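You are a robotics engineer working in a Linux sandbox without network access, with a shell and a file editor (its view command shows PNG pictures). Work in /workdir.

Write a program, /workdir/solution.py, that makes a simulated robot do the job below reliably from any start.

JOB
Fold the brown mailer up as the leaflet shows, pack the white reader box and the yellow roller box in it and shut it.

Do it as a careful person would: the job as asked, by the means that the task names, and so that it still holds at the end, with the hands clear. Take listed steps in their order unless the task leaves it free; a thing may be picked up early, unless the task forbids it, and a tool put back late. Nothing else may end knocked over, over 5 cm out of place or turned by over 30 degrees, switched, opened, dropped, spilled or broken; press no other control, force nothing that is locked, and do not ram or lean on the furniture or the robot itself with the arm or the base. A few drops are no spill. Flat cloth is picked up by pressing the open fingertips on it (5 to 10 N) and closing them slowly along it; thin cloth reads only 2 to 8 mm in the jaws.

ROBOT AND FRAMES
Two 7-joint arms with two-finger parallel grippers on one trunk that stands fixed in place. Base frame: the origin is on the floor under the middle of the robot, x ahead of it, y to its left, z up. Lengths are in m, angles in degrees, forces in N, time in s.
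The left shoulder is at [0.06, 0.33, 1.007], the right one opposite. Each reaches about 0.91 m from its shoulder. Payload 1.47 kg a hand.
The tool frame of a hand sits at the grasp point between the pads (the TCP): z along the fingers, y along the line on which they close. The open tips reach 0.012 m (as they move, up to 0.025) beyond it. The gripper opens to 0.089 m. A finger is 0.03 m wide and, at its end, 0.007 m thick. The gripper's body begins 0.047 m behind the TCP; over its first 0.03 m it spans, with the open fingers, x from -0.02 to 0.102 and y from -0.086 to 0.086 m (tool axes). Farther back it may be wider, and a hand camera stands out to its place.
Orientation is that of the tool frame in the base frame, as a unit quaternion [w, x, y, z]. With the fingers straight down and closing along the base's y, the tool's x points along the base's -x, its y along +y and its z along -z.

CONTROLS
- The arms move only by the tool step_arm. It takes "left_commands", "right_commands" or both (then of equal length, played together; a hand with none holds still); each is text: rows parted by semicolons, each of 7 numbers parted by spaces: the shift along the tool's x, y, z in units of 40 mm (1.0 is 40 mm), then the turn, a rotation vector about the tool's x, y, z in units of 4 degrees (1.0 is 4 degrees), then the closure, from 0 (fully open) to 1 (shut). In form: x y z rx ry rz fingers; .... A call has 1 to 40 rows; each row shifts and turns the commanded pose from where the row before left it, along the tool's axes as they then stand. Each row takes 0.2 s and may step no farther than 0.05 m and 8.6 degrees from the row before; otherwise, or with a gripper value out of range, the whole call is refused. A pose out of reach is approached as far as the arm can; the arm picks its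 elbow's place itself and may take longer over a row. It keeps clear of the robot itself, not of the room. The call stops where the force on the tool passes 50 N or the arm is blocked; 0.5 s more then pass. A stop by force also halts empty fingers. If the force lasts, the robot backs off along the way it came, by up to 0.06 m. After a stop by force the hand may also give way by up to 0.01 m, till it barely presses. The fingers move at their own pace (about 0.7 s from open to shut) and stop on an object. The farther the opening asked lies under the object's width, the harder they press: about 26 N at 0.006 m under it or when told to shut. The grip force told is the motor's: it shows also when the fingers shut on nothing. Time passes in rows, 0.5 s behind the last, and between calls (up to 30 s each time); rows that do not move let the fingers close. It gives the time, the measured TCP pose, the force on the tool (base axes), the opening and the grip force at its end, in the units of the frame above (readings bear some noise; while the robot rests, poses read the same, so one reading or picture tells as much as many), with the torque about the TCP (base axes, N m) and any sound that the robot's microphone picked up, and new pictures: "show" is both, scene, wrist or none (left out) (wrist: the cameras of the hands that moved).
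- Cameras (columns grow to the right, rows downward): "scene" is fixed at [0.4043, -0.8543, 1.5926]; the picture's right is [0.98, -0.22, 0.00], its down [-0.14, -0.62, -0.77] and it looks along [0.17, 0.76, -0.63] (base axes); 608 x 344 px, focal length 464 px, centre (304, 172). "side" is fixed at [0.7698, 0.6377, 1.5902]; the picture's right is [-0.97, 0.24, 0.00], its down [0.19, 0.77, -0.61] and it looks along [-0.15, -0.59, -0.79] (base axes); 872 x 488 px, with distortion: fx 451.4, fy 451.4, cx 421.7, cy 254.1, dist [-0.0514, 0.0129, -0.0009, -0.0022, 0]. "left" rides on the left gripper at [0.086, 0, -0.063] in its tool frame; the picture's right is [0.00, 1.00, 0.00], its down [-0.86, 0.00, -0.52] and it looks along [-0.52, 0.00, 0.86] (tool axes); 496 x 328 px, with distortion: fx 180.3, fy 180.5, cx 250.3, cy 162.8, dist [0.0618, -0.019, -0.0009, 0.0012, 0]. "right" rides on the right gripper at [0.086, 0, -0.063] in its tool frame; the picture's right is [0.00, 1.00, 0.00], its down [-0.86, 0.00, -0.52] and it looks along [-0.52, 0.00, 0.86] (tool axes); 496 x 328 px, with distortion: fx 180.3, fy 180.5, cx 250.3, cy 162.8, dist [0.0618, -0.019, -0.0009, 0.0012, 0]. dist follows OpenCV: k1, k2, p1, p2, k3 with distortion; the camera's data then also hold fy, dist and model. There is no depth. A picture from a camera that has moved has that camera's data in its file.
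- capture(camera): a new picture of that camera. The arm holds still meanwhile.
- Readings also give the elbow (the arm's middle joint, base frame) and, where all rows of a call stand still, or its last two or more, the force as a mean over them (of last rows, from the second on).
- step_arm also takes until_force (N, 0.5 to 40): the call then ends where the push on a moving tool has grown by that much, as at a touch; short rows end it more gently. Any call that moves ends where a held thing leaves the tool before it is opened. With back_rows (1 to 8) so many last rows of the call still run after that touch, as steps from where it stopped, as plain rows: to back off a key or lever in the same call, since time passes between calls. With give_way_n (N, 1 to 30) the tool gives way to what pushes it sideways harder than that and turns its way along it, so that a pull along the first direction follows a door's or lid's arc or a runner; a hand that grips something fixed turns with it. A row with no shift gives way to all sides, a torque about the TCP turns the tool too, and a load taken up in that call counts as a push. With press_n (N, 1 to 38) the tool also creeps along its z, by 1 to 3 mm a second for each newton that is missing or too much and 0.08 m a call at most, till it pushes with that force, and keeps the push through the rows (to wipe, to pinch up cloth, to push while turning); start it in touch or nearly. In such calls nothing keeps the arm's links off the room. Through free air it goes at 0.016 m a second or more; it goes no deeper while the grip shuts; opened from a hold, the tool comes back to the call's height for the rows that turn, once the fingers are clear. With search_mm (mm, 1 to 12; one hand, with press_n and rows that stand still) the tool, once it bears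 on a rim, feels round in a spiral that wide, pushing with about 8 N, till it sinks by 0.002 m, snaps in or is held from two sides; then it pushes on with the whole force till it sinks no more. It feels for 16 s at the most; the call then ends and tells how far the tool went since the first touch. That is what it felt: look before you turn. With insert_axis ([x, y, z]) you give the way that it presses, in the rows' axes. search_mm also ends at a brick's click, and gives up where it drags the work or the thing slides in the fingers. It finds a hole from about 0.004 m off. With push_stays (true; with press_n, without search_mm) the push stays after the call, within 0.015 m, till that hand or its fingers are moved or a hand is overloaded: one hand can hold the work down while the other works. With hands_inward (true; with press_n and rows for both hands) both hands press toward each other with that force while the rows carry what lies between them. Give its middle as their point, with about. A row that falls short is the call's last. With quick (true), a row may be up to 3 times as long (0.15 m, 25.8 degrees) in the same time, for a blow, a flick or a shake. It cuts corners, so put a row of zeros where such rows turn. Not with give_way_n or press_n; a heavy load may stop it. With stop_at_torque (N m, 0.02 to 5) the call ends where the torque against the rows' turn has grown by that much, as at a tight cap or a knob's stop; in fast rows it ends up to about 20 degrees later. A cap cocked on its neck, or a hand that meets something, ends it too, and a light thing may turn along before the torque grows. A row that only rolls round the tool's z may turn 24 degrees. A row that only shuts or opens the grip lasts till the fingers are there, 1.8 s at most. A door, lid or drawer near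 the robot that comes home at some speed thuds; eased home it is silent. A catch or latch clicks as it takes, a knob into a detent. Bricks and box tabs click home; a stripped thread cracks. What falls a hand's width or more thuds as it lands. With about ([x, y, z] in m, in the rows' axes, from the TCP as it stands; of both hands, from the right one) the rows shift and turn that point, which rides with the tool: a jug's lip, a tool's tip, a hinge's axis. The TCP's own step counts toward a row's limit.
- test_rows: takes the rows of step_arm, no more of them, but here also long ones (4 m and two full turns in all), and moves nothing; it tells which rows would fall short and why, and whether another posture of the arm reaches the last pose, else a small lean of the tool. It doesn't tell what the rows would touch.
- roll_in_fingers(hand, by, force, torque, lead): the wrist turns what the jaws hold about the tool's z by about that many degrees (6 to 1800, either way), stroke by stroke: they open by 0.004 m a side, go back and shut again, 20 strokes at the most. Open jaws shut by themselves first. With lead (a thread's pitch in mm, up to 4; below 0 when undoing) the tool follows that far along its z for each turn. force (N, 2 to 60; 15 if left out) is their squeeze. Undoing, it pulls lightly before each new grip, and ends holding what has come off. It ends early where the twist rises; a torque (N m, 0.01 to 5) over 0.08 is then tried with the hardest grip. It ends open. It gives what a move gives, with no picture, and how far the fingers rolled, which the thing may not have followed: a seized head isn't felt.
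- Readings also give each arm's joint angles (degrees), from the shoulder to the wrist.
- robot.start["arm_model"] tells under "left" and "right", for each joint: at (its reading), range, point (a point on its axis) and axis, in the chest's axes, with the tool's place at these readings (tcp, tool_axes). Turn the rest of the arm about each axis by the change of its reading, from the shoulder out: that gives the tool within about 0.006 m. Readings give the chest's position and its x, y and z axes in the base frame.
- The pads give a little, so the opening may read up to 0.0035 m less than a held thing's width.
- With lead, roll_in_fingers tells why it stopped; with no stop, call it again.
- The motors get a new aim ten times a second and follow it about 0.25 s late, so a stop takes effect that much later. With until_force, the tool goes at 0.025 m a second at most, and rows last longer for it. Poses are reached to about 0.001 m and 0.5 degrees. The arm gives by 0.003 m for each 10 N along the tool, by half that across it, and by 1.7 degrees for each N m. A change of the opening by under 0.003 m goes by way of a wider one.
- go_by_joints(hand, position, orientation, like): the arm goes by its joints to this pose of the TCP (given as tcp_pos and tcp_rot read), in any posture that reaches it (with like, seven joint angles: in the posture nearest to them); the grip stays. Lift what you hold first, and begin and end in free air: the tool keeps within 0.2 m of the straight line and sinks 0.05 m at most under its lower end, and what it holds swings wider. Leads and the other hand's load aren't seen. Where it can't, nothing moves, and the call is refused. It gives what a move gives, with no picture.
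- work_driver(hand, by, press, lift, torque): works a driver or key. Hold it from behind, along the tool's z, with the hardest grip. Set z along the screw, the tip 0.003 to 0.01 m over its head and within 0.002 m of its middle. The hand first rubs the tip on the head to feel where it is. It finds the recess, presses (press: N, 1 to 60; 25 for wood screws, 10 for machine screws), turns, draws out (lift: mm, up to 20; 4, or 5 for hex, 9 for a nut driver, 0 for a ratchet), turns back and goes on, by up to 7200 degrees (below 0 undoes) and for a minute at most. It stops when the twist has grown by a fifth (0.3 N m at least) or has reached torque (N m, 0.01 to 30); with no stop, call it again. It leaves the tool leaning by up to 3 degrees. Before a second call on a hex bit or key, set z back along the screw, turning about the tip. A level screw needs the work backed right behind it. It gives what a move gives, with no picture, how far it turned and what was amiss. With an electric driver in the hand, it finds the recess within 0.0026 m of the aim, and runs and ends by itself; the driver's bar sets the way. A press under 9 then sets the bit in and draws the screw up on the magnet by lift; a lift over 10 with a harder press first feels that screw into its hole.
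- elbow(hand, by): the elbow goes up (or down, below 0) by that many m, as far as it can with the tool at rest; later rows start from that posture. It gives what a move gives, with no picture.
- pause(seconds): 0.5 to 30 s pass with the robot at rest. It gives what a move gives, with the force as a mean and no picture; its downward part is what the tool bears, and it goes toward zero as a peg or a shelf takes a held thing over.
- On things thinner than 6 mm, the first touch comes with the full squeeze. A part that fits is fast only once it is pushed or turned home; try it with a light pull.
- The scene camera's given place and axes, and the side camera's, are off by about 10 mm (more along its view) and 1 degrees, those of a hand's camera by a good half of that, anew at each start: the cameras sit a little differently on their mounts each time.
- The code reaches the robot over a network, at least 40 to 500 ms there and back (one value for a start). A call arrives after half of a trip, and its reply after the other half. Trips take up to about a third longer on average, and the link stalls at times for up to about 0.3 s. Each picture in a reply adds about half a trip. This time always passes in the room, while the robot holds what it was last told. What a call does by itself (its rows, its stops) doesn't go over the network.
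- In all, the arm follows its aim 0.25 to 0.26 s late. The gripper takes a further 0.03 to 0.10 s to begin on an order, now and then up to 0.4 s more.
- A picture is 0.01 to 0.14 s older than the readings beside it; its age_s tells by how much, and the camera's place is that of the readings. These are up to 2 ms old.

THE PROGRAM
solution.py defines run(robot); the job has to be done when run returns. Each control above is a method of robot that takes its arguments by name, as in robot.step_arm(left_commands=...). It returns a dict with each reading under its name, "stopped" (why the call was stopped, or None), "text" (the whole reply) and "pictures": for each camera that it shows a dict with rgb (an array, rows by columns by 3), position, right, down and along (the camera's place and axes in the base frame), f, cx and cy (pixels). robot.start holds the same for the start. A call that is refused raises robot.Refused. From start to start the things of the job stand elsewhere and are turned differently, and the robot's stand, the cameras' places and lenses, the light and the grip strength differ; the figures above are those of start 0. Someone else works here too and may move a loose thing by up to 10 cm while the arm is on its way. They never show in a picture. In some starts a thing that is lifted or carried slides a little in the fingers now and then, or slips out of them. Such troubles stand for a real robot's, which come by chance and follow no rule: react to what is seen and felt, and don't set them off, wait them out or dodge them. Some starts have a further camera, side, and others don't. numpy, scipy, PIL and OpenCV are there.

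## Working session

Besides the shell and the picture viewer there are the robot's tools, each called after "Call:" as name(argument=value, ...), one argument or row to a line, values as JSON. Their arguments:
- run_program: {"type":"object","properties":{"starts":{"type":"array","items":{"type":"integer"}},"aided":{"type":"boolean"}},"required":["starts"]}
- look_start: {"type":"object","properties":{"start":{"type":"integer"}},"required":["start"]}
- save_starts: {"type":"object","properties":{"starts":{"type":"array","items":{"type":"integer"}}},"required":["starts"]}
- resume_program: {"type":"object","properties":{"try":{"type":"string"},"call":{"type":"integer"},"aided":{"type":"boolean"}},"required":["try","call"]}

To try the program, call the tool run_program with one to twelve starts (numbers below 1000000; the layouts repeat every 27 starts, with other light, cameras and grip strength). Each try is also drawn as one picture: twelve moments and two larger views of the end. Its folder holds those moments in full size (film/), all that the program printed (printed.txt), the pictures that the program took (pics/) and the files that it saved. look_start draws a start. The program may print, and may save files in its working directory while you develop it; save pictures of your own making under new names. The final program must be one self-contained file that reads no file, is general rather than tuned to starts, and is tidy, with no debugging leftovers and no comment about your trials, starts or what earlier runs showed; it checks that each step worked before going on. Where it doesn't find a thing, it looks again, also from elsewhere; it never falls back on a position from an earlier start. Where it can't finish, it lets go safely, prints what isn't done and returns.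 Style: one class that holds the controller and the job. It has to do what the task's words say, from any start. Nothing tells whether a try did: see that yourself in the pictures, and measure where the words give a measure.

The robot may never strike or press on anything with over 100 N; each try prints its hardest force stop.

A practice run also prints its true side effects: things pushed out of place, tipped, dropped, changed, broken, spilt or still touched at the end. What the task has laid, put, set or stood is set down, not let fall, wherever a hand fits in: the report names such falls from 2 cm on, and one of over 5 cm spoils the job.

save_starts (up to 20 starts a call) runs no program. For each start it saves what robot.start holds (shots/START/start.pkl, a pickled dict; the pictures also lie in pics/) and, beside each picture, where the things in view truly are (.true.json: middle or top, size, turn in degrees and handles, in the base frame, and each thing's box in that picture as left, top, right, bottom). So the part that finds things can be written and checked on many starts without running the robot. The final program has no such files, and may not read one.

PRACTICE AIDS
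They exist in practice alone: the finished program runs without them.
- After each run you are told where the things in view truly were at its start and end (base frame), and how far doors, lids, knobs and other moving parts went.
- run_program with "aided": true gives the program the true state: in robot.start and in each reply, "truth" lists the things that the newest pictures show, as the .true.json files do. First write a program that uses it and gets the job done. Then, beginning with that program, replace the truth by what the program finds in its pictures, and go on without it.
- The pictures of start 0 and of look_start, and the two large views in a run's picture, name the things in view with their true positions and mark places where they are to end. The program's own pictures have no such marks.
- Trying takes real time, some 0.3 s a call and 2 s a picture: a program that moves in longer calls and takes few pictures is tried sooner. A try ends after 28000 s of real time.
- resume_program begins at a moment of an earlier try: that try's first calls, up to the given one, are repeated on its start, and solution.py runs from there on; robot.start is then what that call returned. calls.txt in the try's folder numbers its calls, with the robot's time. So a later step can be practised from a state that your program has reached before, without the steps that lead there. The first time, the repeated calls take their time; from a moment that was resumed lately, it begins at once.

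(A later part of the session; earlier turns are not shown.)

```bash
cd /workdir && cat src/00_head.py src/05_model.py src/10_motion.py
```

```text
"""Fold a roll-end mailer, pack the reader box and the roller box in it and shut it.

Lengths are in mm and angles in degrees. The mailer's frame has its origin on the bench under the
middle of the base panel, u to the right, v toward the lid and z up. A waypoint is a tuple of the
TCP's position, the tool's axes (both in the robot's frame) and the closure of the jaws.
"""
import cv2
import numpy as np
from scipy import ndimage, sparse
from scipy.sparse.csgraph import dijkstra
from scipy.spatial.transform import Rotation

BENCH = 740.0
CARD = 3.0
JAWS = 88.9
AREA = ((120, 1000), (-620, 620))  # the part of the bench that is searched, in x and y
ARM_STIFFNESS = 2.4  # N per mm
ARM_SHOVE = 0.23  # mm per N that a hand which presses down strays away from its shoulder
RIGHT, LEFT = 1, -1
HAND = {RIGHT: 'right', LEFT: 'left'}

# Creases of the blank, and the heights and lengths that follow from them.
SIDE_U, WALL_V, HINGE_Z = 98.3, 56.5, 1.2
OUTER, TOP, STRIP = 61.0, 6.9, 128.0
LID_Z, LID, WING_U, EAR_U = 62.0, 109.7, 86.6, 95.0
RIM_U, RIM_Z = 95.0, 63.5
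RESTS = {'front wall': 74, 'back wall': 65, 'ear': 76, 'outer wall': 42}  # how far up they stay by themselves
EAR_GAIN = 1.1  # degrees that a wall rises for each mm that the tip of its ear goes down
LANDED = 5.4  # height of the fingertips on the ears when they stand on the base
NOTCH = (119.0, 121.5)  # where a finger fits between a back ear and a wing

# Outlines beside the blank over which the fingers pass low while they fold it.
ELBOW_ROOM = (((-255, -35), (255, -35), (255, 15), (-255, 15)), ((-90, 200), (125, 200), (125, 250), (90, 292), (-90, 292)),
              ((-165, -125), (165, -125), (165, 105), (-165, 105)))

# The things to pack: the colour of each, the share of it that the label leaves, how well a find must match
# (2 is perfect), its size, and its place in the mailer along u.
GOODS = {
    'white reader box': dict(colour='white', share=0.85, match=1.6, size=(56, 40, 18), u=27),
    'yellow roller box': dict(colour='yellow', share=0.2, match=1.43, size=(78, 30, 18), u=-26),
}

# Ways to take a box, the best first: the wrist's lean toward the camera, its tilt across, and the jaws' skew.
# Only a hand that leans toward its camera fits under the raised lid.
GRASPS = ([(lean, tilt, skew) for skew in (0, 15, -15) for tilt in (0, 12, -12) for lean in (12, 20)]
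          + [(lean, tilt, 0) for tilt in (0, 12, -12) for lean in (0, -15, -30)])

# Spheres that enclose a hand behind its fingers: middle in tool axes, and radius.
HAND_SPHERES = np.array([[90, 0, -78, 28], [0, 0, -100, 60], [0, 52, -50, 22], [0, -52, -50, 22], [0, 0, -200, 48]])
NARROW = (15, 0, 0)  # the narrow side of the fingertips, in tool axes

# Corners of the shut fingertips in tool axes, from the middle of their end.
FINGER_CORNERS = np.array([[x, side * y, -h] for x in (-15, 15) for side in (-1, 1)
                           for y, h in ((4.6, 0), (11.5, 7.5))])


def sind(angle):
    return np.sin(np.radians(angle))


def cosd(angle):
    return np.cos(np.radians(angle))


def heading(angle):
    return np.array([cosd(angle), sind(angle)])


def wrap(angle, period=360):
    return (angle + period / 2) % period - period / 2


def rotation(axis, angle):
    """Matrix that turns about a unit axis."""
    x, y, z = axis
    cross = np.array([[0, -z, y], [z, 0, -x], [-y, x, 0]])
    return np.eye(3) + sind(angle) * cross + (1 - cosd(angle)) * cross @ cross


def yawed(angle):
    return rotation((0, 0, 1), angle)


def blend(first, second, share):
    """Axes part of the way from the first to the second."""
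    return first @ Rotation.from_rotvec(share * Rotation.from_matrix(first.T @ second).as_rotvec()).as_matrix()


def downward(camera, lean=0, toward=0):
    """Tool axes with the fingers down, the camera on one bearing and the wrist leaning toward another."""
    return yawed(toward) @ rotation((0, 1, 0), lean) @ yawed(camera - toward) @ np.diag([1., -1, -1])


def sideways(wrist, camera):
    """Tool axes with the wrist in one direction from the fingers and the camera nearest to another."""
    z = -np.array(wrist, float) / np.linalg.norm(wrist)
    x = np.array(camera, float) - z * (z @ camera)
    x /= np.linalg.norm(x)
    return np.column_stack([x, np.cross(z, x), z])


def tip_reach(closure):
    """How far the fingertips stand out beyond the TCP."""
    return np.sqrt(55 ** 2 - (JAWS * (1 - closure) / 2 - 9) ** 2) - 30.04


def closure_for(width):
    return 1 - width / JAWS


def touching(point, push, axes):
    """Place of the shut fingertips at which they just reach a card's face at the point."""
    push = np.array(push, float) / np.linalg.norm(push)
    return np.array(point, float) - push * (CARD / 2 + (FINGER_CORNERS @ axes.T @ push).max())



def swung(angle, radius):
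    """Distance out from its crease and height of a point on the outer face of a raised wall."""
    return radius * cosd(angle) + 1.3 * sind(angle), HINGE_Z + radius * sind(angle) - 1.3 * cosd(angle)


def on_lid(angle, u, length, inward=0.0):
    """Point of the lid, tipped forward from upright by the angle: so far from its crease and off its middle plane."""
    return np.array([u, WALL_V - length * sind(angle) - inward * cosd(angle),
                     LID_Z + length * cosd(angle) - inward * sind(angle)])

def blank_panels():
    """Each panel of the flat blank: its parent, a point of its crease, the way out from it, and its outline.

    The base has no parent; its angle tells how far it has tipped up about the back crease."""
    def both(half):
        return half + [(-u, v) for u, v in reversed(half)]

    panels = {
        'base': (None, (0, WALL_V), (0, -1), both([(SIDE_U, -WALL_V), (SIDE_U, WALL_V)])),
        'front wall': ('base', (0, -WALL_V), (0, -1), both(
            [(EAR_U, -WALL_V), (EAR_U, -116.7), (11, -116.7), (9.5, -111.2), (5.5, -107.2)])),
        'back wall': ('base', (0, WALL_V), (0, 1), both([(EAR_U, WALL_V), (EAR_U, 117.3)])),
        'lid': ('back wall', (0, 117.3), (0, 1), both([(WING_U, 117.3), (WING_U, 227)])),
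        'tuck flap': ('lid', (0, 227), (0, 1), both([(82, 227), (82, 259), (79, 270), (71, 278), (60, 281)])),
    }
    ear = [(EAR_U, 59.5), (147, 59.5), (147, 99), (122, 114), (EAR_U, 115)]
    wing = [(WING_U, 121), (110, 131), (128, 148), (139, 167), (139, 203), (WING_U, 221)]
    inner = [(166.2, 53.5), (224.5, 51), (224.5, 41), (227, 40), (227, 20), (224.5, 19)]
    for side, hand in HAND.items():
        half = {
            'front ear': ('front wall', EAR_U, [(u, -v) for u, v in ear]),
            'back ear': ('back wall', EAR_U, ear),
            'lid wing': ('lid', WING_U, wing),
            'outer wall': ('base', SIDE_U, [(SIDE_U, -57.5), (159.3, -57.5), (159.3, 57.5), (SIDE_U, 57.5)]),
            'wall top': (hand + ' outer wall', 159.3, [(159.3, -57.5), (166.2, -53.5), (166.2, 53.5), (159.3, 57.5)]),
            'inner wall': (hand + ' wall top', 166.2, inner + [(u, -v) for u, v in reversed(inner)]),
        }
        for name, (parent, crease, outline) in half.items():
            panels[hand + ' ' + name] = (parent, (side * crease, 0), (side, 0), [(side * u, v) for u, v in outline])
    return panels


def rim_points(outline, spacing=4):
    """Points along a closed outline in the card's middle plane, and the outline's direction at each."""
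    points, tangents = [], []
    for start, end in zip(np.array(outline, float), np.roll(outline, -1, axis=0)):
        length = np.linalg.norm(end - start)
        count = int(np.ceil(length / spacing))
        points += [start + (end - start) * (index + 0.5) / count for index in range(count)]
        tangents += [(end - start) / length] * count
    return np.c_[points, np.full(len(points), CARD / 2)], np.c_[tangents, np.zeros(len(points))]


PANELS = blank_panels()
RIMS = {name: rim_points(panel[3]) for name, panel in PANELS.items()}

class MailerJob:
    """Controller of both arms and the steps of the job. A step that goes wrong raises RuntimeError."""

    def __init__(self, robot):
        self.robot = robot
        self.reading = robot.start
        self.arms = robot.start['arm_model']
        self.chest = np.array(robot.start['chest position']) * 1000
        self.aim = {side: self.pose(side) for side in HAND}
        self.unsure = {side: False for side in HAND}
        self.closure = {side: 0.0 for side in HAND}
        self.mount = {hand: np.zeros(6) for hand in HAND.values()}
        self.holds = {side: None for side in HAND}
        self.clicks = 0
        self.angle = {name: 0.0 for name in PANELS}
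        self.boxes = {name: None for name in GOODS}
        self.blocked = self.reserved = np.zeros(self.bench_grid(5).shape[:2], bool)
        self.set_frame((450, 0), -90)

    # ---------------------------------------------------------------- frames and readings

    def set_frame(self, middle, yaw):
        self.origin = np.array([middle[0], middle[1], BENCH])
        self.yaw = yaw
        self.axes = yawed(yaw)

    def pose(self, side):
        w, x, y, z = self.reading[HAND[side] + '_tcp_rot']
        return np.array(self.reading[HAND[side] + '_tcp_pos']) * 1000, Rotation.from_quat([x, y, z, w]).as_matrix()

    def opening(self, side):
        return self.reading[HAND[side] + '_opening'] * 1000

    def force(self, side):
        return self.axes.T @ self.reading[HAND[side] + '_force']

    def tip(self, side, offset=(0, 0, 0)):
        """Measured place of the fingertips in the mailer's frame."""
        position, axes = self.pose(side)
        reach = tip_reach(closure_for(self.opening(side)))
        return self.axes.T @ (position + axes @ (np.array(offset) + [0, 0, reach]) - self.origin)

    def at(self, point, axes, closure=1, offset=(0, 0, 0), side=RIGHT, place=None):
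        """Waypoint that puts the fingertips, plus an offset in tool axes, at a point of the mailer's frame.

        With side LEFT everything is mirrored, so that one description serves both halves.
        With a place (x, y and yaw) the mailer is thought to lie there."""
        x, y, yaw = (*self.origin[:2], self.yaw) if place is None else place
        frame, flip = yawed(yaw) @ np.diag([side, 1, 1]), np.diag([1, side, 1])
        axes = frame @ axes @ flip
        reach = flip @ offset + [0, 0, tip_reach(closure)]
        return (x, y, BENCH) + frame @ point - axes @ reach, axes, closure

    def here(self, side, shift=(0, 0, 0), closure=None):
        """The hand's present aim, shifted in the mailer's frame."""
        position, axes = self.aim[side]
        return position + self.axes @ shift, axes, self.closure[side] if closure is None else closure

    def shifted(self, waypoint, shift):
        return waypoint[0] + self.axes @ shift, waypoint[1], waypoint[2]

    def turned(self, waypoint, point, axis, angle):
        """The waypoint turned about a line of the mailer's frame."""
        turn = rotation(self.axes @ axis, angle)
        pivot = self.origin + self.axes @ point
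        return pivot + turn @ (waypoint[0] - pivot), turn @ waypoint[1], waypoint[2]

    # ---------------------------------------------------------------- arm model

    def chain(self, side, joints):
        """TCP, tool axes, and a point and the direction of each joint's axis."""
        arm = self.arms[HAND[side]]
        turn, shift, points, directions = np.eye(3), np.zeros(3), [], []
        for point, axis, rest, joint in zip(arm['point'], arm['axis'], arm['at'], joints):
            point, axis = np.array(point) * 1000 + self.chest, np.array(axis) / np.linalg.norm(axis)
            points.append(turn @ point + shift)
            directions.append(turn @ axis)
            step = rotation(axis, joint - rest)
            shift, turn = shift + turn @ (point - step @ point), turn @ step
        tcp = turn @ (np.array(arm['tcp']) * 1000 + self.chest) + shift
        return tcp, turn @ np.array(arm['tool_axes']).T, np.array(points), np.array(directions)

    def shoulder(self, side):
        return np.array(self.arms[HAND[side]]['point'][0]) * 1000 + self.chest

    def outward(self, side):
        """Level direction from the shoulder to the hand."""
        way = (self.aim[side][0] - self.shoulder(side)) * (1, 1, 0)
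        return way / np.linalg.norm(way)

    def posture(self, side, waypoint):
        """Joint angles for a waypoint with the elbow up and the wrist bent down, and by how much they miss it."""
        arm = self.arms[HAND[side]]
        low, high = np.array(arm['range']).T + [[3], [-3]]
        low[5] = 0
        toward = waypoint[0] - self.shoulder(side)
        bearing = np.sign(arm['axis'][0][2]) * np.degrees(np.arctan2(toward[1], toward[0]))
        best = None
        for roll in (0, -115, 115):
            joints = np.array([bearing, 25, 0, 90, 0, 55, roll], float)
            for step in range(30):
                tcp, axes, points, directions = self.chain(side, joints)
                error = np.r_[waypoint[0] - tcp, 200 * Rotation.from_matrix(waypoint[1] @ axes.T).as_rotvec()]
                jacobian = np.vstack([np.cross(directions, tcp - points).T, 200 * directions.T])
                jacobian[:, 2] = 0
                change = np.degrees(np.linalg.solve(jacobian.T @ jacobian + 100 * np.eye(7), jacobian.T @ error))
                joints = np.clip(joints + change * min(1, 25 / (np.abs(change).max() + 1e-9)), low, high)
                if np.abs(change).max() < 0.02:
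                    break
            miss = np.linalg.norm(error)
            if best is None or miss < best[1]:
                best = joints, miss
            if miss < 0.5:
                break
        return best

    # ---------------------------------------------------------------- motion

    def note(self, reading):
        self.reading = reading
        self.clicks += sum(line.count('click') for line in reading['text'].split('\n') if line.startswith('heard'))

    def rows(self, paths):
        """Rows of step_arm that take the hands through their waypoints in step."""
        rows = {side: [] for side in paths}
        now = {side: self.aim[side] for side in paths}
        for index in range(max(map(len, paths.values()))):
            goal = {side: path[min(index, len(path) - 1)] for side, path in paths.items()}
            shift = {side: goal[side][0] - now[side][0] for side in paths}
            turn = {side: Rotation.from_matrix(now[side][1].T @ goal[side][1]).as_rotvec(degrees=True)
                    for side in paths}
            count = 1
            for side in paths:
                rolls = np.linalg.norm(turn[side][:2]) < 1e-4 and np.linalg.norm(shift[side]) < 1e-4
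                need = max(np.linalg.norm(shift[side]) / 40, np.linalg.norm(turn[side]) / (23.5 if rolls else 8.5))
                count = max(count, int(np.ceil(need - 1e-6)))
            for side in paths:
                axes = now[side][1]
                for _ in range(count):
                    row = [*(axes.T @ shift[side] / count / 40), *(turn[side] / count / 4), goal[side][2]]
                    rows[side].append(' '.join('%.5f' % number for number in row))
                    axes = axes @ Rotation.from_rotvec(turn[side] / count, degrees=True).as_matrix()
            now = goal
        return rows

    def move(self, paths, **options):
        """Run each hand through its list of waypoints."""
        rows = self.rows(paths)
        short = False
        for first in range(0, len(next(iter(rows.values()))), 40):
            commands = {HAND[side] + '_commands': ';'.join(lines[first:first + 40]) for side, lines in rows.items()}
            self.note(self.robot.step_arm(**commands, **options))
            short = short or 'out of reach' in self.reading['text']
            if self.reading['stopped']:
                break
        stopped = self.reading['stopped']
        for side, path in paths.items():
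            position, axes = self.pose(side)
            push = np.array(self.reading[HAND[side] + '_force'])
            self.closure[side] = path[-1][2]
            if stopped or short or 'press_n' in options:
                strain = push / ARM_STIFFNESS + ARM_SHOVE * push[2] * self.outward(side)
                self.aim[side], self.unsure[side] = (position - strain, axes), True
            elif self.unsure[side] and np.linalg.norm(push) < 2:
                self.aim[side], self.unsure[side] = (position, axes), False
            else:
                self.aim[side] = path[-1][:2]
        if stopped and 'held thing left' in stopped:
            self.move({side: self.rest_of(side, path) for side, path in paths.items()}, **options)
        elif stopped and 'until_force' not in options:
            raise RuntimeError('the arm was stopped: ' + stopped)

    def strokes(self, side, *paths):
        """Run a hand through several paths. It lags behind its aim, so it reaches a turning point only at a path's end."""
        for path in paths:
            self.move({side: path})

    def rest_of(self, side, path):
        """The part of a path that lies ahead of the hand."""
        distances = [np.linalg.norm(waypoint[0] - self.aim[side][0]) for waypoint in path]
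        return path[int(np.argmin(distances)):]

    def swing(self, side, waypoint):
        """Go to a waypoint in free air by the joints, which also unwinds the wrist."""
        x, y, z, w = Rotation.from_matrix(waypoint[1]).as_quat()
        try:
            self.note(self.robot.go_by_joints(hand=HAND[side], position=(waypoint[0] / 1000).tolist(),
                                              orientation=[float(w), float(x), float(y), float(z)],
                                              like=self.posture(side, waypoint)[0].tolist()))
        except self.robot.Refused as refusal:
            raise RuntimeError('the %s arm found no way: %s' % (HAND[side], refusal))
        self.aim[side], self.unsure[side] = self.pose(side), False
        if self.reading['stopped']:
            raise RuntimeError('the arm was stopped: ' + self.reading['stopped'])

    def push(self, side, newtons, direction, waypoints, **options):
        """Creep in a direction of the mailer's frame till the hand pushes with that force."""
        axis = self.aim[side][1].T @ self.axes @ direction
        self.move({side: waypoints}, press_n=newtons, insert_axis=axis.tolist(), **options)

    def press(self, side, newtons, rows=6, want=None):
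        """Press down and stay so. A pressing arm also shoves away from its shoulder, which is made up for.

        With want, the sideways force on the hand is then trimmed to that."""
        trim = -ARM_SHOVE * newtons * self.axes.T @ self.outward(side)
        if want is not None:
            trim[:2] -= 0.5 * np.array(want)
        shares = np.interp(range(rows), [1, rows - 3], [0, 1])
        self.push(side, newtons, (0, 0, -1), [self.here(side, trim * share) for share in shares], push_stays=True)
        for _ in range(0 if want is None else 2):
            excess = self.force(side)[:2] - want
            if np.linalg.norm(excess) < 5:
                break
            self.push(side, newtons, (0, 0, -1), [self.here(side, np.r_[0.45 * excess, 0])] * 3, push_stays=True)

    def settle(self, side, height, offset=(0, 0, 0)):
        """Bring the fingertips to a height more exactly than a plain move does."""
        for _ in range(3):
            error = height - self.tip(side, offset)[2]
            if abs(error) < 0.25:
                break
            self.move({side: [self.here(side, (0, 0, error))]})
```

```bash
cd /workdir && cp -r src /tmp/src_055 && cat build.py && python build.py 0 1 && cat src/40_slide.py src/90_run.py
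```

```text
import glob,sys
def build(extra=''):
    open('/workdir/solution.py','w').write(''.join(open(f).read() for f in sorted(glob.glob('/workdir/src/*.py')))+extra)
if __name__=='__main__':
    a=sys.argv[1:]   # LAST TROUBLES [RESUME]
    build(open('/workdir/dev_tail.py').read()+'CHEAT=%r;LAST=%s;TROUBLES=%s;RESUME=%r\n'%(a[0].endswith('c'),a[0].rstrip('c'),a[1],a[2] if len(a)>2 else None) if a else '')

    # ---------------------------------------------------------------- placing the blank

    def map_bench(self, views):
        """Cells of 5 mm on which something stands, and the x of the bench's front edge."""
        grid = self.bench_grid(5)
        clear = ndimage.binary_closing(self.clear_ground(views, grid) > 0.5, np.ones((2, 2)))
        labels, _ = ndimage.label(clear)
        clear = labels == np.argmax(np.bincount(labels[clear]))
        edge = np.median(grid[clear.argmax(0), 0, 0][np.abs(grid[0, :, 1]) < 400])
        return ~clear & (grid[..., 0] > edge + 15), edge

    @staticmethod
    def footprint(yaw, extra=()):
        """Cells of 5 mm that the turned blank covers, with further outlines."""
        shape = np.zeros((131, 131), np.uint8)
        for outline in [panel[3] for panel in PANELS.values()] + list(extra):
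            corners = np.array(outline) @ yawed(yaw)[:2, :2].T / 5 + 65
            cv2.fillPoly(shape, [np.int32(np.round(corners[:, ::-1]))], 1)
        return shape.astype(np.float32)

    def plan_route(self, blocked, edge):
        """Poses along which the blank slides, clear of other things, to where both arms can fold it."""
        yaws = self.yaw - wrap(self.yaw + 90, 4) + np.arange(0, 360, 4)
        near = cv2.GaussianBlur(blocked.astype(np.float32), (0, 0), 1.2)
        crowding, cramped = (np.array([cv2.filter2D(near, -1, self.footprint(yaw, extra))[::2, ::2] for yaw in yaws])
                             for extra in ((), ELBOW_ROOM))
        yaw, x, y = np.meshgrid(yaws, np.arange(*AREA[0], 10), np.arange(*AREA[1], 10), indexing='ij')
        nearest_notch = x - NOTCH[1] * sind(yaw) - NOTCH[0] * np.abs(cosd(yaw))
        toll = 1 + crowding + (np.maximum(edge + 70 - x, 0) + np.maximum(max(320, edge + 25) - nearest_notch, 0)) / 4
        awkward = (30 * np.maximum(np.abs(wrap(yaw + 90 - y / 12)) - 2, 0) + 15 * np.abs(wrap(yaw + 90))
                   + 5 * np.maximum(np.abs(y) - 40, 0) + 8 * np.maximum(np.abs(x - 480) - 20, 0))
        nodes = np.arange(toll.size).reshape(toll.shape)
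        links = [(nodes, np.roll(nodes, 1, 0)), (nodes[:, 1:], nodes[:, :-1]), (nodes[..., 1:], nodes[..., :-1])]
        first, second = (np.concatenate([link[end].ravel() for link in links]) for end in (0, 1))
        graph = sparse.coo_matrix((2 * (toll.flat[first] + toll.flat[second]), (first, second)), (toll.size,) * 2)
        start = np.argmin(np.hypot(x - self.origin[0], y - self.origin[1]) + np.abs(wrap(yaw - self.yaw)))
        spent, before = dijkstra(graph, directed=False, indices=start, return_predecessors=True)
        path = [np.argmin(spent + (awkward + 25 * cramped + 80 * toll).ravel())]
        while path[0] != start:
            path.insert(0, before[path[0]])
        route = np.c_[x.flat[path], y.flat[path], np.unwrap(yaw.flat[path], period=360)].astype(float)
        route[:, 2] += self.yaw - route[0, 2] - wrap(self.yaw - route[0, 2])
        route[0] = *self.origin[:2], self.yaw
        return ndimage.gaussian_filter1d(np.pad(route, ((2, 2), (0, 0)), 'edge'), 1, 0, mode='nearest')

    def swept(self, route):
        """Cells of 5 mm that the blank passes over on a route, and that the hands need at its end."""
        area = np.zeros(self.bench_grid(5).shape[:2], np.float32)
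        for index, (x, y, yaw) in enumerate(route):
            shape = self.footprint(yaw, ELBOW_ROOM if index == len(route) - 1 else ())
            shift = np.array([[1, 0, (y - AREA[1][0]) / 5 - 65], [0, 1, (x - AREA[0][0]) / 5 - 65]])
            area = np.maximum(area, cv2.warpAffine(shape, shift, area.shape[::-1]))
        return area > 0.5

    def covered(self, box, margin):
        """Cells of 5 mm within a margin of a box."""
        local = (self.bench_grid(5) - box['middle']) @ yawed(box['yaw'])
        return (np.abs(local[..., :2]) < np.array(box['size'][:2]) / 2 + margin).all(-1)

    def in_notch(self, pose, notch, camera, lean=0, out=0, z=0.4):
        """Waypoint with the shut fingers in the notch between an ear and a wing, for the blank at a pose."""
        point = NOTCH[0] + out, NOTCH[1] + out / 3, z + 4.6 * abs(sind(lean))
        return self.at(point, downward(camera, lean, -90), side=notch, place=pose)

    def wrist_roll(self, side, waypoint):
        """Bearing of the hand's camera from the way out from its shoulder; the wrist ends near 175 either way."""
        outward, camera = waypoint[0] - self.shoulder(side), waypoint[1][:, 0]
        return wrap(np.degrees(np.arctan2(camera[1], camera[0]) - np.arctan2(outward[1], outward[0])))

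    def slide(self, route):
        """Set a finger into the notch on each side of the blank and carry it along a route between them."""
        facing = RIGHT if sind(np.mean(route[:, 2])) < 0 else LEFT
        grips = {}
        for side in HAND:
            waypoints = [self.in_notch(pose, side * facing, 0) for pose in route]
            roll = max(abs(self.wrist_roll(side, waypoint)) for waypoint in waypoints)
            reach = max(np.linalg.norm((waypoint[0] - self.shoulder(side))[:2]) for waypoint in waypoints)
            grips[side] = side * facing, 0 if roll < 160 else 180, facing * np.clip((reach - 670) / 4.5, 0, 14)
            self.swing(side, self.in_notch(route[0], *grips[side], 30, 150))
        self.move({side: [self.in_notch(route[0], *grip, 9, 110)] for side, grip in grips.items()})
        if self.look():
            raise RuntimeError('the blank has been moved')
        start = *self.origin[:2], route[0, 2] + wrap(self.yaw - route[0, 2])
        self.move({side: [self.in_notch(start, *grip, 9, z) for z in (70, 35, 15, 6, 1.5)]
                   for side, grip in grips.items()})
        self.move({side: [self.here(side)] * 5 for side in HAND}, press_n=8)
        for side in HAND:
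            if min(self.tip(side, (0, edge, 0))[2] for edge in (-4.6, 4.6)) > 1.6:
                raise RuntimeError('the %s finger missed its notch' % HAND[side])
        heights = {side: self.aim[side][0][2] - self.in_notch(start, *grips[side], z=0)[0][2] for side in HAND}
        self.move({side: [self.in_notch(pose, *grip, z=heights[side]) for pose in (start, *route[1:])]
                   for side, grip in grips.items()}, press_n=8)
        self.move({side: [self.in_notch(route[-1], *grip, out, z) for out, z in ((8, 1), (9, 20), (9, 110), (30, 150))]
                   for side, grip in grips.items()})
        self.set_frame(route[-1][:2], route[-1][2])
        self.look()
        if np.linalg.norm(self.origin[:2] - route[-1][:2]) > 15 or abs(wrap(self.yaw - route[-1][2])) > 4:
            raise RuntimeError('the blank did not follow the fingers')

    def place_blank(self):
        """Bring the blank square in front of the robot, after taking the things to pack out of its way."""
        views = self.survey()
        blocked, edge = self.map_bench(views)
        self.boxes = {name: self.find_box(name, views) for name in GOODS}
        found = {name: box for name, box in self.boxes.items() if box}
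        fixed = blocked.copy()
        for box in found.values():
            fixed &= ~self.covered(box, 12)
        route = self.plan_route(np.maximum(fixed, 0.15 * blocked), edge)
        self.blocked, self.reserved = fixed, self.swept(route) | (self.bench_grid(5)[..., 0] < edge)
        for name, box in found.items():
            if (self.reserved & self.covered(box, 2)).any():
                self.set_aside(name, *self.pick_up(name))
        if np.abs((route[-1] - route[0]) / (12, 12, 3)).max() > 1:
            turned_about = np.flatnonzero(np.diff(sind(route[:, 2]) < 0))
            cut = turned_about[-1] + 1 if len(turned_about) else 0
            for leg in (route[:cut + 1], route[cut:]):
                if len(leg) > 1:
                    self.slide(leg)

    # ---------------------------------------------------------------- the job

    def stages(self):
        return [
            ('place the blank', self.place_blank),
            ('fold up the front wall', self.fold_front_wall),
            ('start the back crease', self.start_back_crease),
            ('fold up the back wall', self.fold_back_wall),
            ('fold in the right ears', self.fold_ears, RIGHT),
            ('fold in the left ears', self.fold_ears, LEFT),
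            ('raise the left side flap', self.raise_side, LEFT),
            ('raise the right side flap', self.raise_side, RIGHT),
            ('stand the walls upright', self.square_walls),
            ('roll in the right wall', self.roll_right_side),
            ('roll in the left wall', self.roll_left_side),
            *(('pack the ' + name, self.pack, name) for name in GOODS),
            ('fold the tuck flap', self.fold_tuck_flap),
            ('fold the right wing', self.fold_wing, RIGHT),
            ('fold the left wing', self.fold_wing, LEFT),
            ('shut the lid', self.shut_lid),
        ]

    def let_go(self):
        """Take both hands off the work and up to their stations."""
        for side in sorted(HAND, key=lambda side: self.holds[side] is not None):
            try:
                self.release(side)
            except (RuntimeError, self.robot.Refused) as trouble:
                print('While letting go:', trouble)
        if self.angle['right inner wall'] < 60:
            for name in PANELS:
                self.angle[name] = min([self.angle[name]] + [rest for end, rest in RESTS.items() if name.endswith(end)])

    def attempt(self, what, stage, *arguments):
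        """Carry out a stage; after a mishap let go and begin it again. Tells whether it has worked."""
        for _ in range(3):
            try:
                stage(*arguments)
                return True
            except (RuntimeError, self.robot.Refused) as trouble:
                print('Trying to %s: %s' % (what, trouble))
                self.let_go()
        return False

    def run(self):
        stages = self.stages()
        for index, stage in enumerate(stages):
            if not self.attempt(*stage):
                print('Not done:', ', '.join(stage[0] for stage in stages[index:]))
                return
        print('The mailer is folded, packed and shut.')


def run(robot):
    MailerJob(robot).run()
```

Call:
run_program(
  starts=[0,26,7,17,19,11],
  aided=true,
)

```text
start 0: the program ran to its end; ended at 107 s after 52 calls; force stops 0; side effects: none; picture: runs/056_start0/film.png
truly, at the start (base frame, m): brown mailer middle [0.553, 0.097, 0.742], turned -75.0 degrees; white reader box middle [0.653, -0.307, 0.749], turned 39.0 degrees; brown mailer inside top [0.557, 0.098, 0.743], turned -75.0 degrees; yellow roller box middle [0.806, 0.377, 0.749], turned -85.0 degrees; brown mailer left inner wall middle [0.503, 0.287, 0.742], turned to -0.0 degrees (shut 90.0, open 0.0); brown mailer left wall top middle [0.511, 0.255, 0.742], turned to -0.0 degrees (shut 90.0, open 0.0); brown mailer left outer wall middle [0.52, 0.222, 0.742], turned to 0.0 degrees (shut 90.0, open 0.0); brown mailer left front ear middle [0.439, 0.192, 0.742], turned to -0.0 degrees (shut 90.0, open 0.0); red keypad box middle [0.518, 0.384, 0.749], turned -108.0 degrees; brown mailer left back ear middle [0.605, 0.235, 0.742], turned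 to -0.0 degrees (shut 90.0, open 0.0); brown mailer front wall middle [0.469, 0.075, 0.742], turned to -0.0 degrees (shut 90.0, open 0.0); spare printer module middle [0.634, 0.415, 0.756], turned -105.0 degrees; brown mailer left lid wing middle [0.692, 0.247, 0.742], turned to -0.0 degrees (shut 90.0, open 0.0); brown mailer back wall middle [0.637, 0.12, 0.742], turned to 0.0 degrees (shut 90.0, open 0.0); brown mailer lid middle [0.72, 0.141, 0.742], turned to -0.0 degrees (shut 90.0, open 0.0); brown mailer right front ear middle [0.5, -0.04, 0.742], turned to -0.0 degrees (shut 90.0, open 0.0)
truly, at the end (base frame, m): brown mailer middle [0.514, 0.091, 0.742], turned -82.0 degrees; white reader box middle [0.653, -0.307, 0.749], turned 39.0 degrees; brown mailer inside top [0.518, 0.092, 0.743], turned -82.0 degrees; yellow roller box middle [0.806, 0.377, 0.749], turned -85.0 degrees; brown mailer right back ear middle [0.616, -0.015, 0.742], turned to 0.6 degrees (shut 90.0, open 0.0); brown mailer left back ear middle [0.581, 0.222, 0.742], turned to 1.2 degrees (shut 90.0, open 0.0); brown mailer left lid wing middle [0.669, 0.225, 0.742], turned to 0.5 degrees (shut 90.0, open 0.0); brown mailer right lid wing middle [0.701, 0.008, 0.742], turned to 0.9 degrees (shut 90.0, open 0.0); blue battery middle [0.657, -0.147, 0.749], turned -72.0 degrees; brown mailer right wall top middle [0.538, -0.07, 0.742], turned to 0.2 degrees (shut 90.0, open 0.0); brown mailer right outer wall middle [0.533, -0.037, 0.742], turned to -0.0 degrees (shut 90.0, open 0.0); brown mailer right inner wall middle [0.543, -0.103, 0.742], turned to 0.1 degrees (shut 90.0, open 0.0); brown mailer left outer wall middle [0.495, 0.219, 0.742], turned to 0.2 degrees (shut 90.0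, open 0.0); brown mailer left wall top middle [0.49, 0.252, 0.742], turned to 0.6 degrees (shut 90.0, open 0.0); brown mailer left inner wall middle [0.485, 0.285, 0.743], turned to 0.5 degrees (shut 90.0, open 0.0); brown mailer back wall middle [0.6, 0.104, 0.742], turned to 0.2 degrees (shut 90.0, open 0.0)
truly, parts that move: brown mailer left inner wall turns from 90 (shut) to 0 (open) degrees: -0 at the start, -0 to 0.5 on the way, 0.5 at the end; brown mailer left wall top turns from 90 (shut) to 0 (open) degrees: -0 at the start, -0 to 0.6 on the way, 0.6 at the end; brown mailer left outer wall turns from 90 (shut) to 0 (open) degrees: 0 at the start, 0 to 0.7 on the way, 0.2 at the end; brown mailer left front ear turns from 90 (shut) to 0 (open) degrees: -0 at the start, -0 to 0.2 on the way, 0.2 at the end; brown mailer left back ear turns from 90 (shut) to 0 (open) degrees: -0 at the start, -0 to 1.2 on the way, 1.2 at the end; brown mailer front wall turns from 90 (shut) to 0 (open) degrees: -0 at the start, -0 to 0.3 on the way, 0.3 at the end; brown mailer left lid wing turns from 90 (shut) to 0 (open) degrees: -0 at the start, -0 to 1.3 on the way, 0.5 at the end; brown mailer back wall turns from 90 (shut) to 0 (open) degrees: 0 at the start, -0.1 to 0.4 on the way, 0.2 at the end
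Trying to place the blank: the blank did not follow the fingers
Trying to place the blank: the blank did not follow the fingers
quit at 106.8

start 26: the program ran to its end; ended at 107 s after 52 calls; force stops 0; side effects: none; picture: runs/056_start26/film.png
truly, at the start (base frame, m): brown mailer middle [0.578, 0.096, 0.741], turned -93.0 degrees; white reader box middle [0.743, -0.184, 0.749], turned 39.0 degrees; brown mailer inside top [0.582, 0.095, 0.743], turned -93.0 degrees; yellow roller box middle [0.777, 0.443, 0.749], turned 89.0 degrees
truly, at the end (base frame, m): brown mailer middle [0.521, 0.07, 0.742], turned -86.0 degrees; white reader box middle [0.743, -0.184, 0.749], turned 39.0 degrees; brown mailer inside top [0.525, 0.071, 0.743], turned -86.0 degrees; yellow roller box middle [0.777, 0.443, 0.749], turned 89.0 degrees; blue battery middle [0.711, -0.085, 0.749], turned -88.0 degrees; brown mailer right back ear middle [0.615, -0.043, 0.742], turned to 0.0 degrees (shut 90.0, open 0.0); brown mailer right lid wing middle [0.701, -0.026, 0.742], turned to -0.1 degrees (shut 90.0, open 0.0); brown mailer left back ear middle [0.598, 0.196, 0.742], turned to 0.0 degrees (shut 90.0, open 0.0); brown mailer left lid wing middle [0.685, 0.192, 0.742], turned to -0.0 degrees (shut 90.0, open 0.0); green display box middle [0.652, -0.174, 0.749], turned -113.0 degrees; brown mailer right wall top middle [0.532, -0.092, 0.742], turned to 0.2 degrees (shut 90.0, open 0.0); brown mailer right outer wall middle [0.53, -0.058, 0.742], turned to -0.0 degrees (shut 90.0, open 0.0); brown mailer left outer wall middle [0.511, 0.199, 0.742], turned to 0.0 degrees (shut 90.0, open 0.0); brown mailer left wall top middle [0.509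, 0.233, 0.742], turned to -0.0 degrees (shut 90.0, open 0.0); brown mailer right inner wall middle [0.535, -0.125, 0.742], turned to 0.2 degrees (shut 90.0, open 0.0); brown mailer left inner wall middle [0.507, 0.266, 0.742], turned to 0.0 degrees (shut 90.0, open 0.0)
truly, parts that move: brown mailer right inner wall turns from 90 (shut) to 0 (open) degrees: 0 at the start, 0 to 0.2 on the way, 0.2 at the end; brown mailer right wall top turns from 90 (shut) to 0 (open) degrees: 0 at the start, 0 to 0.2 on the way, 0.2 at the end; brown mailer right front ear turns from 90 (shut) to 0 (open) degrees: -0 at the start, -0 to 0.3 on the way, 0.3 at the end; brown mailer right outer wall turns from 90 (shut) to 0 (open) degrees: -0 at the start, -0 to 0.2 on the way, -0 at the end; brown mailer right back ear turns from 90 (shut) to 0 (open) degrees: 0 at the start, -0.1 to 0.5 on the way, 0 at the end; brown mailer front wall turns from 90 (shut) to 0 (open) degrees: 0 at the start, -0.1 to 0 on the way, -0.1 at the end; brown mailer right lid wing turns from 90 (shut) to 0 (open) degrees: 0 at the start, -0.1 to 0.1 on the way, -0.1 at the end; brown mailer left front ear turns from 90 (shut) to 0 (open) degrees: -0 at the start, -0 to 0.2 on the way, 0.2 at the end
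Trying to place the blank: the blank did not follow the fingers
quit at 106.8

start 7: the program ran to its end; ended at 110 s after 52 calls; force stops 0; side effects: none; picture: runs/056_start7/film.png
truly, at the start (base frame, m): brown mailer middle [0.493, -0.002, 0.741], turned -129.0 degrees; white reader box middle [0.644, -0.285, 0.749], turned 55.0 degrees; brown mailer inside top [0.496, -0.005, 0.743], turned -129.0 degrees; yellow roller box middle [0.726, 0.296, 0.749], turned 117.0 degrees; short divider middle [0.46, 0.87, 0.756], turned -90.0 degrees; short divider middle [0.43, 0.87, 0.756], turned -90.0 degrees; divider rack middle [0.445, 0.87, 0.746], turned -90.0 degrees; short divider middle [0.4, 0.87, 0.756], turned -90.0 degrees; cover sheet middle [0.56, 0.57, 0.776], turned 0.0 degrees; green display box middle [0.488, -0.354, 0.749], turned -81.0 degrees; brown mailer right lid wing middle [0.557, -0.197, 0.741], turned to 0.0 degrees (shut 90.0, open 0.0); brown mailer right back ear middle [0.483, -0.15, 0.741], turned to 0.0 degrees (shut 90.0, open 0.0); sheet rest middle [0.56, 0.57, 0.757], turned 0.0 degrees; blue battery middle [0.584, -0.369, 0.749], turned -113.0 degrees; brown mailer right inner wall middle [0.369, -0.154, 0.741], turned to 0.0 degrees (shut 90.0, open 0.0); brown mailer right wall top middle [0.39, -0.128, 0.741], turned to 0.0 degrees (shut 90.0, open 0.0)
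truly, at the end (base frame, m): brown mailer middle [0.503, -0.024, 0.742], turned -89.0 degrees; white reader box middle [0.644, -0.285, 0.749], turned 55.0 degrees; brown mailer inside top [0.507, -0.024, 0.743], turned -89.0 degrees; yellow roller box middle [0.726, 0.296, 0.749], turned 117.0 degrees; brown mailer right back ear middle [0.59, -0.143, 0.742], turned to 0.0 degrees (shut 90.0, open 0.0); brown mailer left back ear middle [0.587, 0.097, 0.742], turned to -0.0 degrees (shut 90.0, open 0.0); brown mailer left lid wing middle [0.675, 0.087, 0.742], turned to -0.0 degrees (shut 90.0, open 0.0); brown mailer right lid wing middle [0.677, -0.132, 0.742], turned to -0.0 degrees (shut 90.0, open 0.0); brown mailer right outer wall middle [0.504, -0.153, 0.742], turned to -0.0 degrees (shut 90.0, open 0.0); brown mailer right wall top middle [0.504, -0.187, 0.742], turned to 0.2 degrees (shut 90.0, open 0.0); brown mailer left wall top middle [0.501, 0.139, 0.742], turned to 0.3 degrees (shut 90.0, open 0.0); brown mailer left outer wall middle [0.502, 0.105, 0.742], turned to 0.6 degrees (shut 90.0, open 0.0); brown mailer left inner wall middle [0.501, 0.172, 0.743], turned to 0.2 degrees (shut 90.0, open 0.0); brown mailer right inner wall middle [0.505, -0.22, 0.742], turned to 0.2 degrees (shut 90.0, open 0.0); brown mailer back wall middle [0.59, -0.023, 0.742], turned to -0.1 degrees (shut 90.0, open 0.0); brown mailer lid middle [0.675, -0.023, 0.742], turned to 0.1 degrees (shut 90.0, open 0.0)
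truly, parts that move: brown mailer right lid wing turns from 90 (shut) to 0 (open) degrees: 0 at the start, -0.1 to 1.1 on the way, -0 at the end; brown mailer right back ear turns from 90 (shut) to 0 (open) degrees: 0 at the start, 0 to 0.3 on the way, 0 at the end; brown mailer right inner wall turns from 90 (shut) to 0 (open) degrees: 0 at the start, 0 to 0.2 on the way, 0.2 at the end; brown mailer right wall top turns from 90 (shut) to 0 (open) degrees: 0 at the start, 0 to 0.2 on the way, 0.2 at the end; brown mailer right outer wall turns from 90 (shut) to 0 (open) degrees: -0 at the start, -0 to -0 on the way, -0 at the end; brown mailer back wall turns from 90 (shut) to 0 (open) degrees: -0 at the start, -0.1 to -0 on the way, -0.1 at the end; brown mailer left front ear turns from 90 (shut) to 0 (open) degrees: -0 at the start, -0 to 0.8 on the way, 0.8 at the end; brown mailer front wall turns from 90 (shut) to 0 (open) degrees: 0 at the start, 0 to 0.4 on the way, 0.4 at the end
Trying to place the blank: the blank did not follow the fingers
quit at 109.8

start 17: the program ran to its end; ended at 56 s after 24 calls; force stops 0; side effects: none; picture: runs/056_start17/film.png
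truly, at the start (base frame, m): brown mailer middle [0.538, 0.065, 0.741], turned -116.0 degrees; white reader box middle [0.76, -0.213, 0.749], turned 151.0 degrees; brown mailer inside top [0.541, 0.064, 0.743], turned -116.0 degrees; yellow roller box middle [0.84, 0.272, 0.749], turned -24.0 degrees; cover sheet middle [0.61, 0.62, 0.776], turned 0.0 degrees; sheet rest middle [0.61, 0.62, 0.757], turned 0.0 degrees; red keypad box middle [0.472, 0.351, 0.749], turned -114.0 degrees; short divider middle [0.45, 0.92, 0.756], turned -90.0 degrees; short divider middle [0.48, 0.92, 0.756], turned -90.0 degrees; short divider middle [0.51, 0.92, 0.756], turned -90.0 degrees; divider rack middle [0.495, 0.92, 0.746], turned -90.0 degrees
truly, at the end (base frame, m): brown mailer middle [0.459, 0.053, 0.742], turned -89.0 degrees; white reader box middle [0.76, -0.213, 0.749], turned 151.0 degrees; brown mailer inside top [0.463, 0.053, 0.743], turned -89.0 degrees; yellow roller box middle [0.84, 0.272, 0.749], turned -24.0 degrees; brown mailer left lid wing middle [0.631, 0.164, 0.742], turned to 0.0 degrees (shut 90.0, open 0.0); brown mailer left back ear middle [0.543, 0.174, 0.742], turned to -0.0 degrees (shut 90.0, open 0.0); brown mailer right back ear middle [0.546, -0.066, 0.742], turned to 0.0 degrees (shut 90.0, open 0.0); brown mailer right lid wing middle [0.634, -0.055, 0.742], turned to 0.0 degrees (shut 90.0, open 0.0); brown mailer right wall top middle [0.461, -0.11, 0.742], turned to 0.0 degrees (shut 90.0, open 0.0); brown mailer right outer wall middle [0.461, -0.076, 0.742], turned to 0.1 degrees (shut 90.0, open 0.0); brown mailer left outer wall middle [0.458, 0.182, 0.742], turned to -0.0 degrees (shut 90.0, open 0.0); brown mailer left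 wall top middle [0.457, 0.215, 0.741], turned to 0.0 degrees (shut 90.0, open 0.0); brown mailer right inner wall middle [0.462, -0.144, 0.742], turned to 0.0 degrees (shut 90.0, open 0.0); brown mailer left inner wall middle [0.457, 0.249, 0.741], turned to 0.0 degrees (shut 90.0, open 0.0); green display box middle [0.51, -0.227, 0.749], turned -97.0 degrees; brown mailer lid middle [0.632, 0.055, 0.742], turned to 0.0 degrees (shut 90.0, open 0.0)
truly, parts that move: brown mailer right inner wall turns from 90 (shut) to 0 (open) degrees: 0 at the start, 0 to 0 on the way, 0 at the end; brown mailer right wall top turns from 90 (shut) to 0 (open) degrees: 0 at the start, 0 to 0 on the way, 0 at the end; brown mailer right outer wall turns from 90 (shut) to 0 (open) degrees: -0 at the start, -0 to 0.1 on the way, 0.1 at the end; brown mailer right back ear turns from 90 (shut) to 0 (open) degrees: 0 at the start, 0 to 0 on the way, 0 at the end; brown mailer right front ear turns from 90 (shut) to 0 (open) degrees: -0 at the start, -0 to -0 on the way, -0 at the end; brown mailer right lid wing turns from 90 (shut) to 0 (open) degrees: 0 at the start, 0 to 0.1 on the way, 0 at the end; brown mailer back wall turns from 90 (shut) to 0 (open) degrees: -0 at the start, -0 to -0 on the way, -0 at the end; brown mailer left front ear turns from 90 (shut) to 0 (open) degrees: -0 at the start, -0 to -0 on the way, -0 at the end
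quit at 55.6

start 19: the program ran to its end; ended at 52 s after 24 calls; force stops 0; side effects: none; picture: runs/056_start19/film.png
truly, at the start (base frame, m): brown mailer middle [0.536, 0.055, 0.741], turned -102.0 degrees; white reader box middle [0.74, -0.265, 0.749], turned -59.0 degrees; brown mailer inside top [0.54, 0.054, 0.743], turned -102.0 degrees; yellow roller box middle [0.785, 0.282, 0.749], turned -109.0 degrees; brown mailer left front ear middle [0.478, 0.19, 0.741], turned to -0.0 degrees (shut 90.0, open 0.0); brown mailer front wall middle [0.452, 0.073, 0.741], turned to 0.0 degrees (shut 90.0, open 0.0); brown mailer left outer wall middle [0.563, 0.181, 0.741], turned to -0.0 degrees (shut 90.0, open 0.0); brown mailer left wall top middle [0.57, 0.214, 0.741], turned to 0.0 degrees (shut 90.0, open 0.0); brown mailer left inner wall middle [0.577, 0.247, 0.741], turned to 0.0 degrees (shut 90.0, open 0.0); red keypad box middle [0.556, 0.357, 0.749], turned -105.0 degrees; brown mailer left back ear middle [0.645, 0.154, 0.741], turned to 0.0 degrees (shut 90.0, open 0.0); brown mailer right front ear middle [0.427, -0.044, 0.741], turned to -0.0 degrees (shut 90.0, open 0.0); spare printer module middle [0.686, 0.26, 0.756], turned -62.0 degrees; brown mailer back wall middle [0.622, 0.037, 0.741], turned to -0.0 degrees (shut 90.0, open 0.0); brown mailer right outer wall middle [0.509, -0.071, 0.741], turned to -0.0 degrees (shut 90.0, open 0.0); brown mailer left lid wing middle [0.728, 0.126, 0.741], turned to 0.0 degrees (shut 90.0, open 0.0)
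truly, at the end (base frame, m): brown mailer middle [0.499, 0.025, 0.742], turned -90.0 degrees; white reader box middle [0.74, -0.265, 0.749], turned -59.0 degrees; brown mailer inside top [0.503, 0.025, 0.743], turned -90.0 degrees; yellow roller box middle [0.785, 0.282, 0.749], turned -109.0 degrees; brown mailer left lid wing middle [0.672, 0.135, 0.742], turned to 0.0 degrees (shut 90.0, open 0.0); brown mailer left back ear middle [0.584, 0.145, 0.742], turned to 0.0 degrees (shut 90.0, open 0.0); brown mailer right back ear middle [0.586, -0.095, 0.742], turned to 0.1 degrees (shut 90.0, open 0.0); brown mailer right lid wing middle [0.673, -0.084, 0.742], turned to 0.0 degrees (shut 90.0, open 0.0); spare printer module middle [0.686, 0.26, 0.756], turned -62.0 degrees; blue battery middle [0.634, -0.249, 0.749], turned -101.0 degrees; brown mailer left outer wall middle [0.499, 0.154, 0.742], turned to 0.0 degrees (shut 90.0, open 0.0); brown mailer left wall top middle [0.499, 0.188, 0.742], turned to 0.0 degrees (shut 90.0, open 0.0); brown mailer right wall top middle [0.5, -0.138, 0.742], turned to 0.0 degrees (shut 90.0, open 0.0); brown mailer right outer wall middle [0.5, -0.104, 0.742], turned to 0.1 degrees (shut 90.0, open 0.0); brown mailer right inner wall middle [0.501, -0.171, 0.742], turned to 0.0 degrees (shut 90.0, open 0.0); brown mailer left inner wall middle [0.498, 0.221, 0.742], turned to -0.0 degrees (shut 90.0, open 0.0)
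truly, parts that move: brown mailer left front ear turns from 90 (shut) to 0 (open) degrees: -0 at the start, -0 to -0 on the way, -0 at the end; brown mailer front wall turns from 90 (shut) to 0 (open) degrees: 0 at the start, 0 to 0 on the way, 0 at the end; brown mailer left outer wall turns from 90 (shut) to 0 (open) degrees: -0 at the start, -0 to -0 on the way, 0 at the end; brown mailer left wall top turns from 90 (shut) to 0 (open) degrees: 0 at the start, 0 to 0 on the way, 0 at the end; brown mailer left inner wall turns from 90 (shut) to 0 (open) degrees: 0 at the start, 0 to 0 on the way, -0 at the end; brown mailer left back ear turns from 90 (shut) to 0 (open) degrees: 0 at the start, 0 to 0 on the way, 0 at the end; brown mailer right front ear turns from 90 (shut) to 0 (open) degrees: -0 at the start, -0 to -0 on the way, -0 at the end; brown mailer back wall turns from 90 (shut) to 0 (open) degrees: -0 at the start, -0 to -0 on the way, -0 at the end
quit at 51.0

start 11: the program ran to its end; ended at 52 s after 24 calls; force stops 0; side effects: none; picture: runs/056_start11/film.png
truly, at the start (base frame, m): brown mailer middle [0.515, 0.021, 0.741], turned -70.0 degrees; white reader box middle [0.763, -0.198, 0.749], turned 150.0 degrees; brown mailer inside top [0.518, 0.022, 0.743], turned -70.0 degrees; yellow roller box middle [0.7, 0.282, 0.749], turned -122.0 degrees; cover sheet middle [0.61, 0.62, 0.776], turned 0.0 degrees; sheet rest middle [0.61, 0.62, 0.757], turned 0.0 degrees; red keypad box middle [0.459, 0.33, 0.749], turned -98.0 degrees; short divider middle [0.45, 0.92, 0.756], turned -90.0 degrees; short divider middle [0.48, 0.92, 0.756], turned -90.0 degrees; green display box middle [0.481, -0.325, 0.749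], turned -89.0 degrees
truly, at the end (base frame, m): brown mailer middle [0.501, 0.02, 0.742], turned -90.0 degrees; white reader box middle [0.763, -0.198, 0.749], turned 150.0 degrees; brown mailer inside top [0.505, 0.02, 0.743], turned -90.0 degrees; yellow roller box middle [0.7, 0.282, 0.749], turned -122.0 degrees; brown mailer right back ear middle [0.587, -0.099, 0.742], turned to -0.0 degrees (shut 90.0, open 0.0); brown mailer right lid wing middle [0.675, -0.089, 0.742], turned to 0.0 degrees (shut 90.0, open 0.0); brown mailer left back ear middle [0.587, 0.14, 0.742], turned to 0.1 degrees (shut 90.0, open 0.0); brown mailer left lid wing middle [0.674, 0.13, 0.742], turned to 0.0 degrees (shut 90.0, open 0.0); brown mailer right wall top middle [0.502, -0.143, 0.742], turned to 0.0 degrees (shut 90.0, open 0.0); brown mailer right outer wall middle [0.502, -0.109, 0.742], turned to 0.0 degrees (shut 90.0, open 0.0); brown mailer left wall top middle [0.501, 0.183, 0.742], turned to 0.0 degrees (shut 90.0, open 0.0); brown mailer left outer wall middle [0.501, 0.149, 0.742], turned to 0.0 degrees (shut 90.0, open 0.0); brown mailer right inner wall middle [0.502, -0.176, 0.742], turned to -0.0 degrees (shut 90.0, open 0.0); brown mailer left inner wall middle [0.501, 0.216, 0.742], turned to 0.0 degrees (shut 90.0, open 0.0); spare printer module middle [0.605, 0.331, 0.756], turned -66.0 degrees; brown mailer lid middle [0.674, 0.021, 0.742], turned to 0.0 degrees (shut 90.0, open 0.0)
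truly, parts that move: brown mailer right front ear turns from 90 (shut) to 0 (open) degrees: -0 at the start, -0 to -0 on the way, -0 at the end; brown mailer right wall top turns from 90 (shut) to 0 (open) degrees: 0 at the start, 0 to 0 on the way, 0 at the end; brown mailer right inner wall turns from 90 (shut) to 0 (open) degrees: 0 at the start, 0 to 0 on the way, -0 at the end; brown mailer right outer wall turns from 90 (shut) to 0 (open) degrees: -0 at the start, -0 to -0 on the way, 0 at the end; brown mailer front wall turns from 90 (shut) to 0 (open) degrees: 0 at the start, 0 to 0 on the way, 0 at the end; brown mailer right back ear turns from 90 (shut) to 0 (open) degrees: 0 at the start, 0 to 0 on the way, -0 at the end; brown mailer back wall turns from 90 (shut) to 0 (open) degrees: -0 at the start, -0 to -0 on the way, 0 at the end; brown mailer left wall top turns from 90 (shut) to 0 (open) degrees: 0 at the start, 0 to 0 on the way, 0 at the end
quit at 52.0
```

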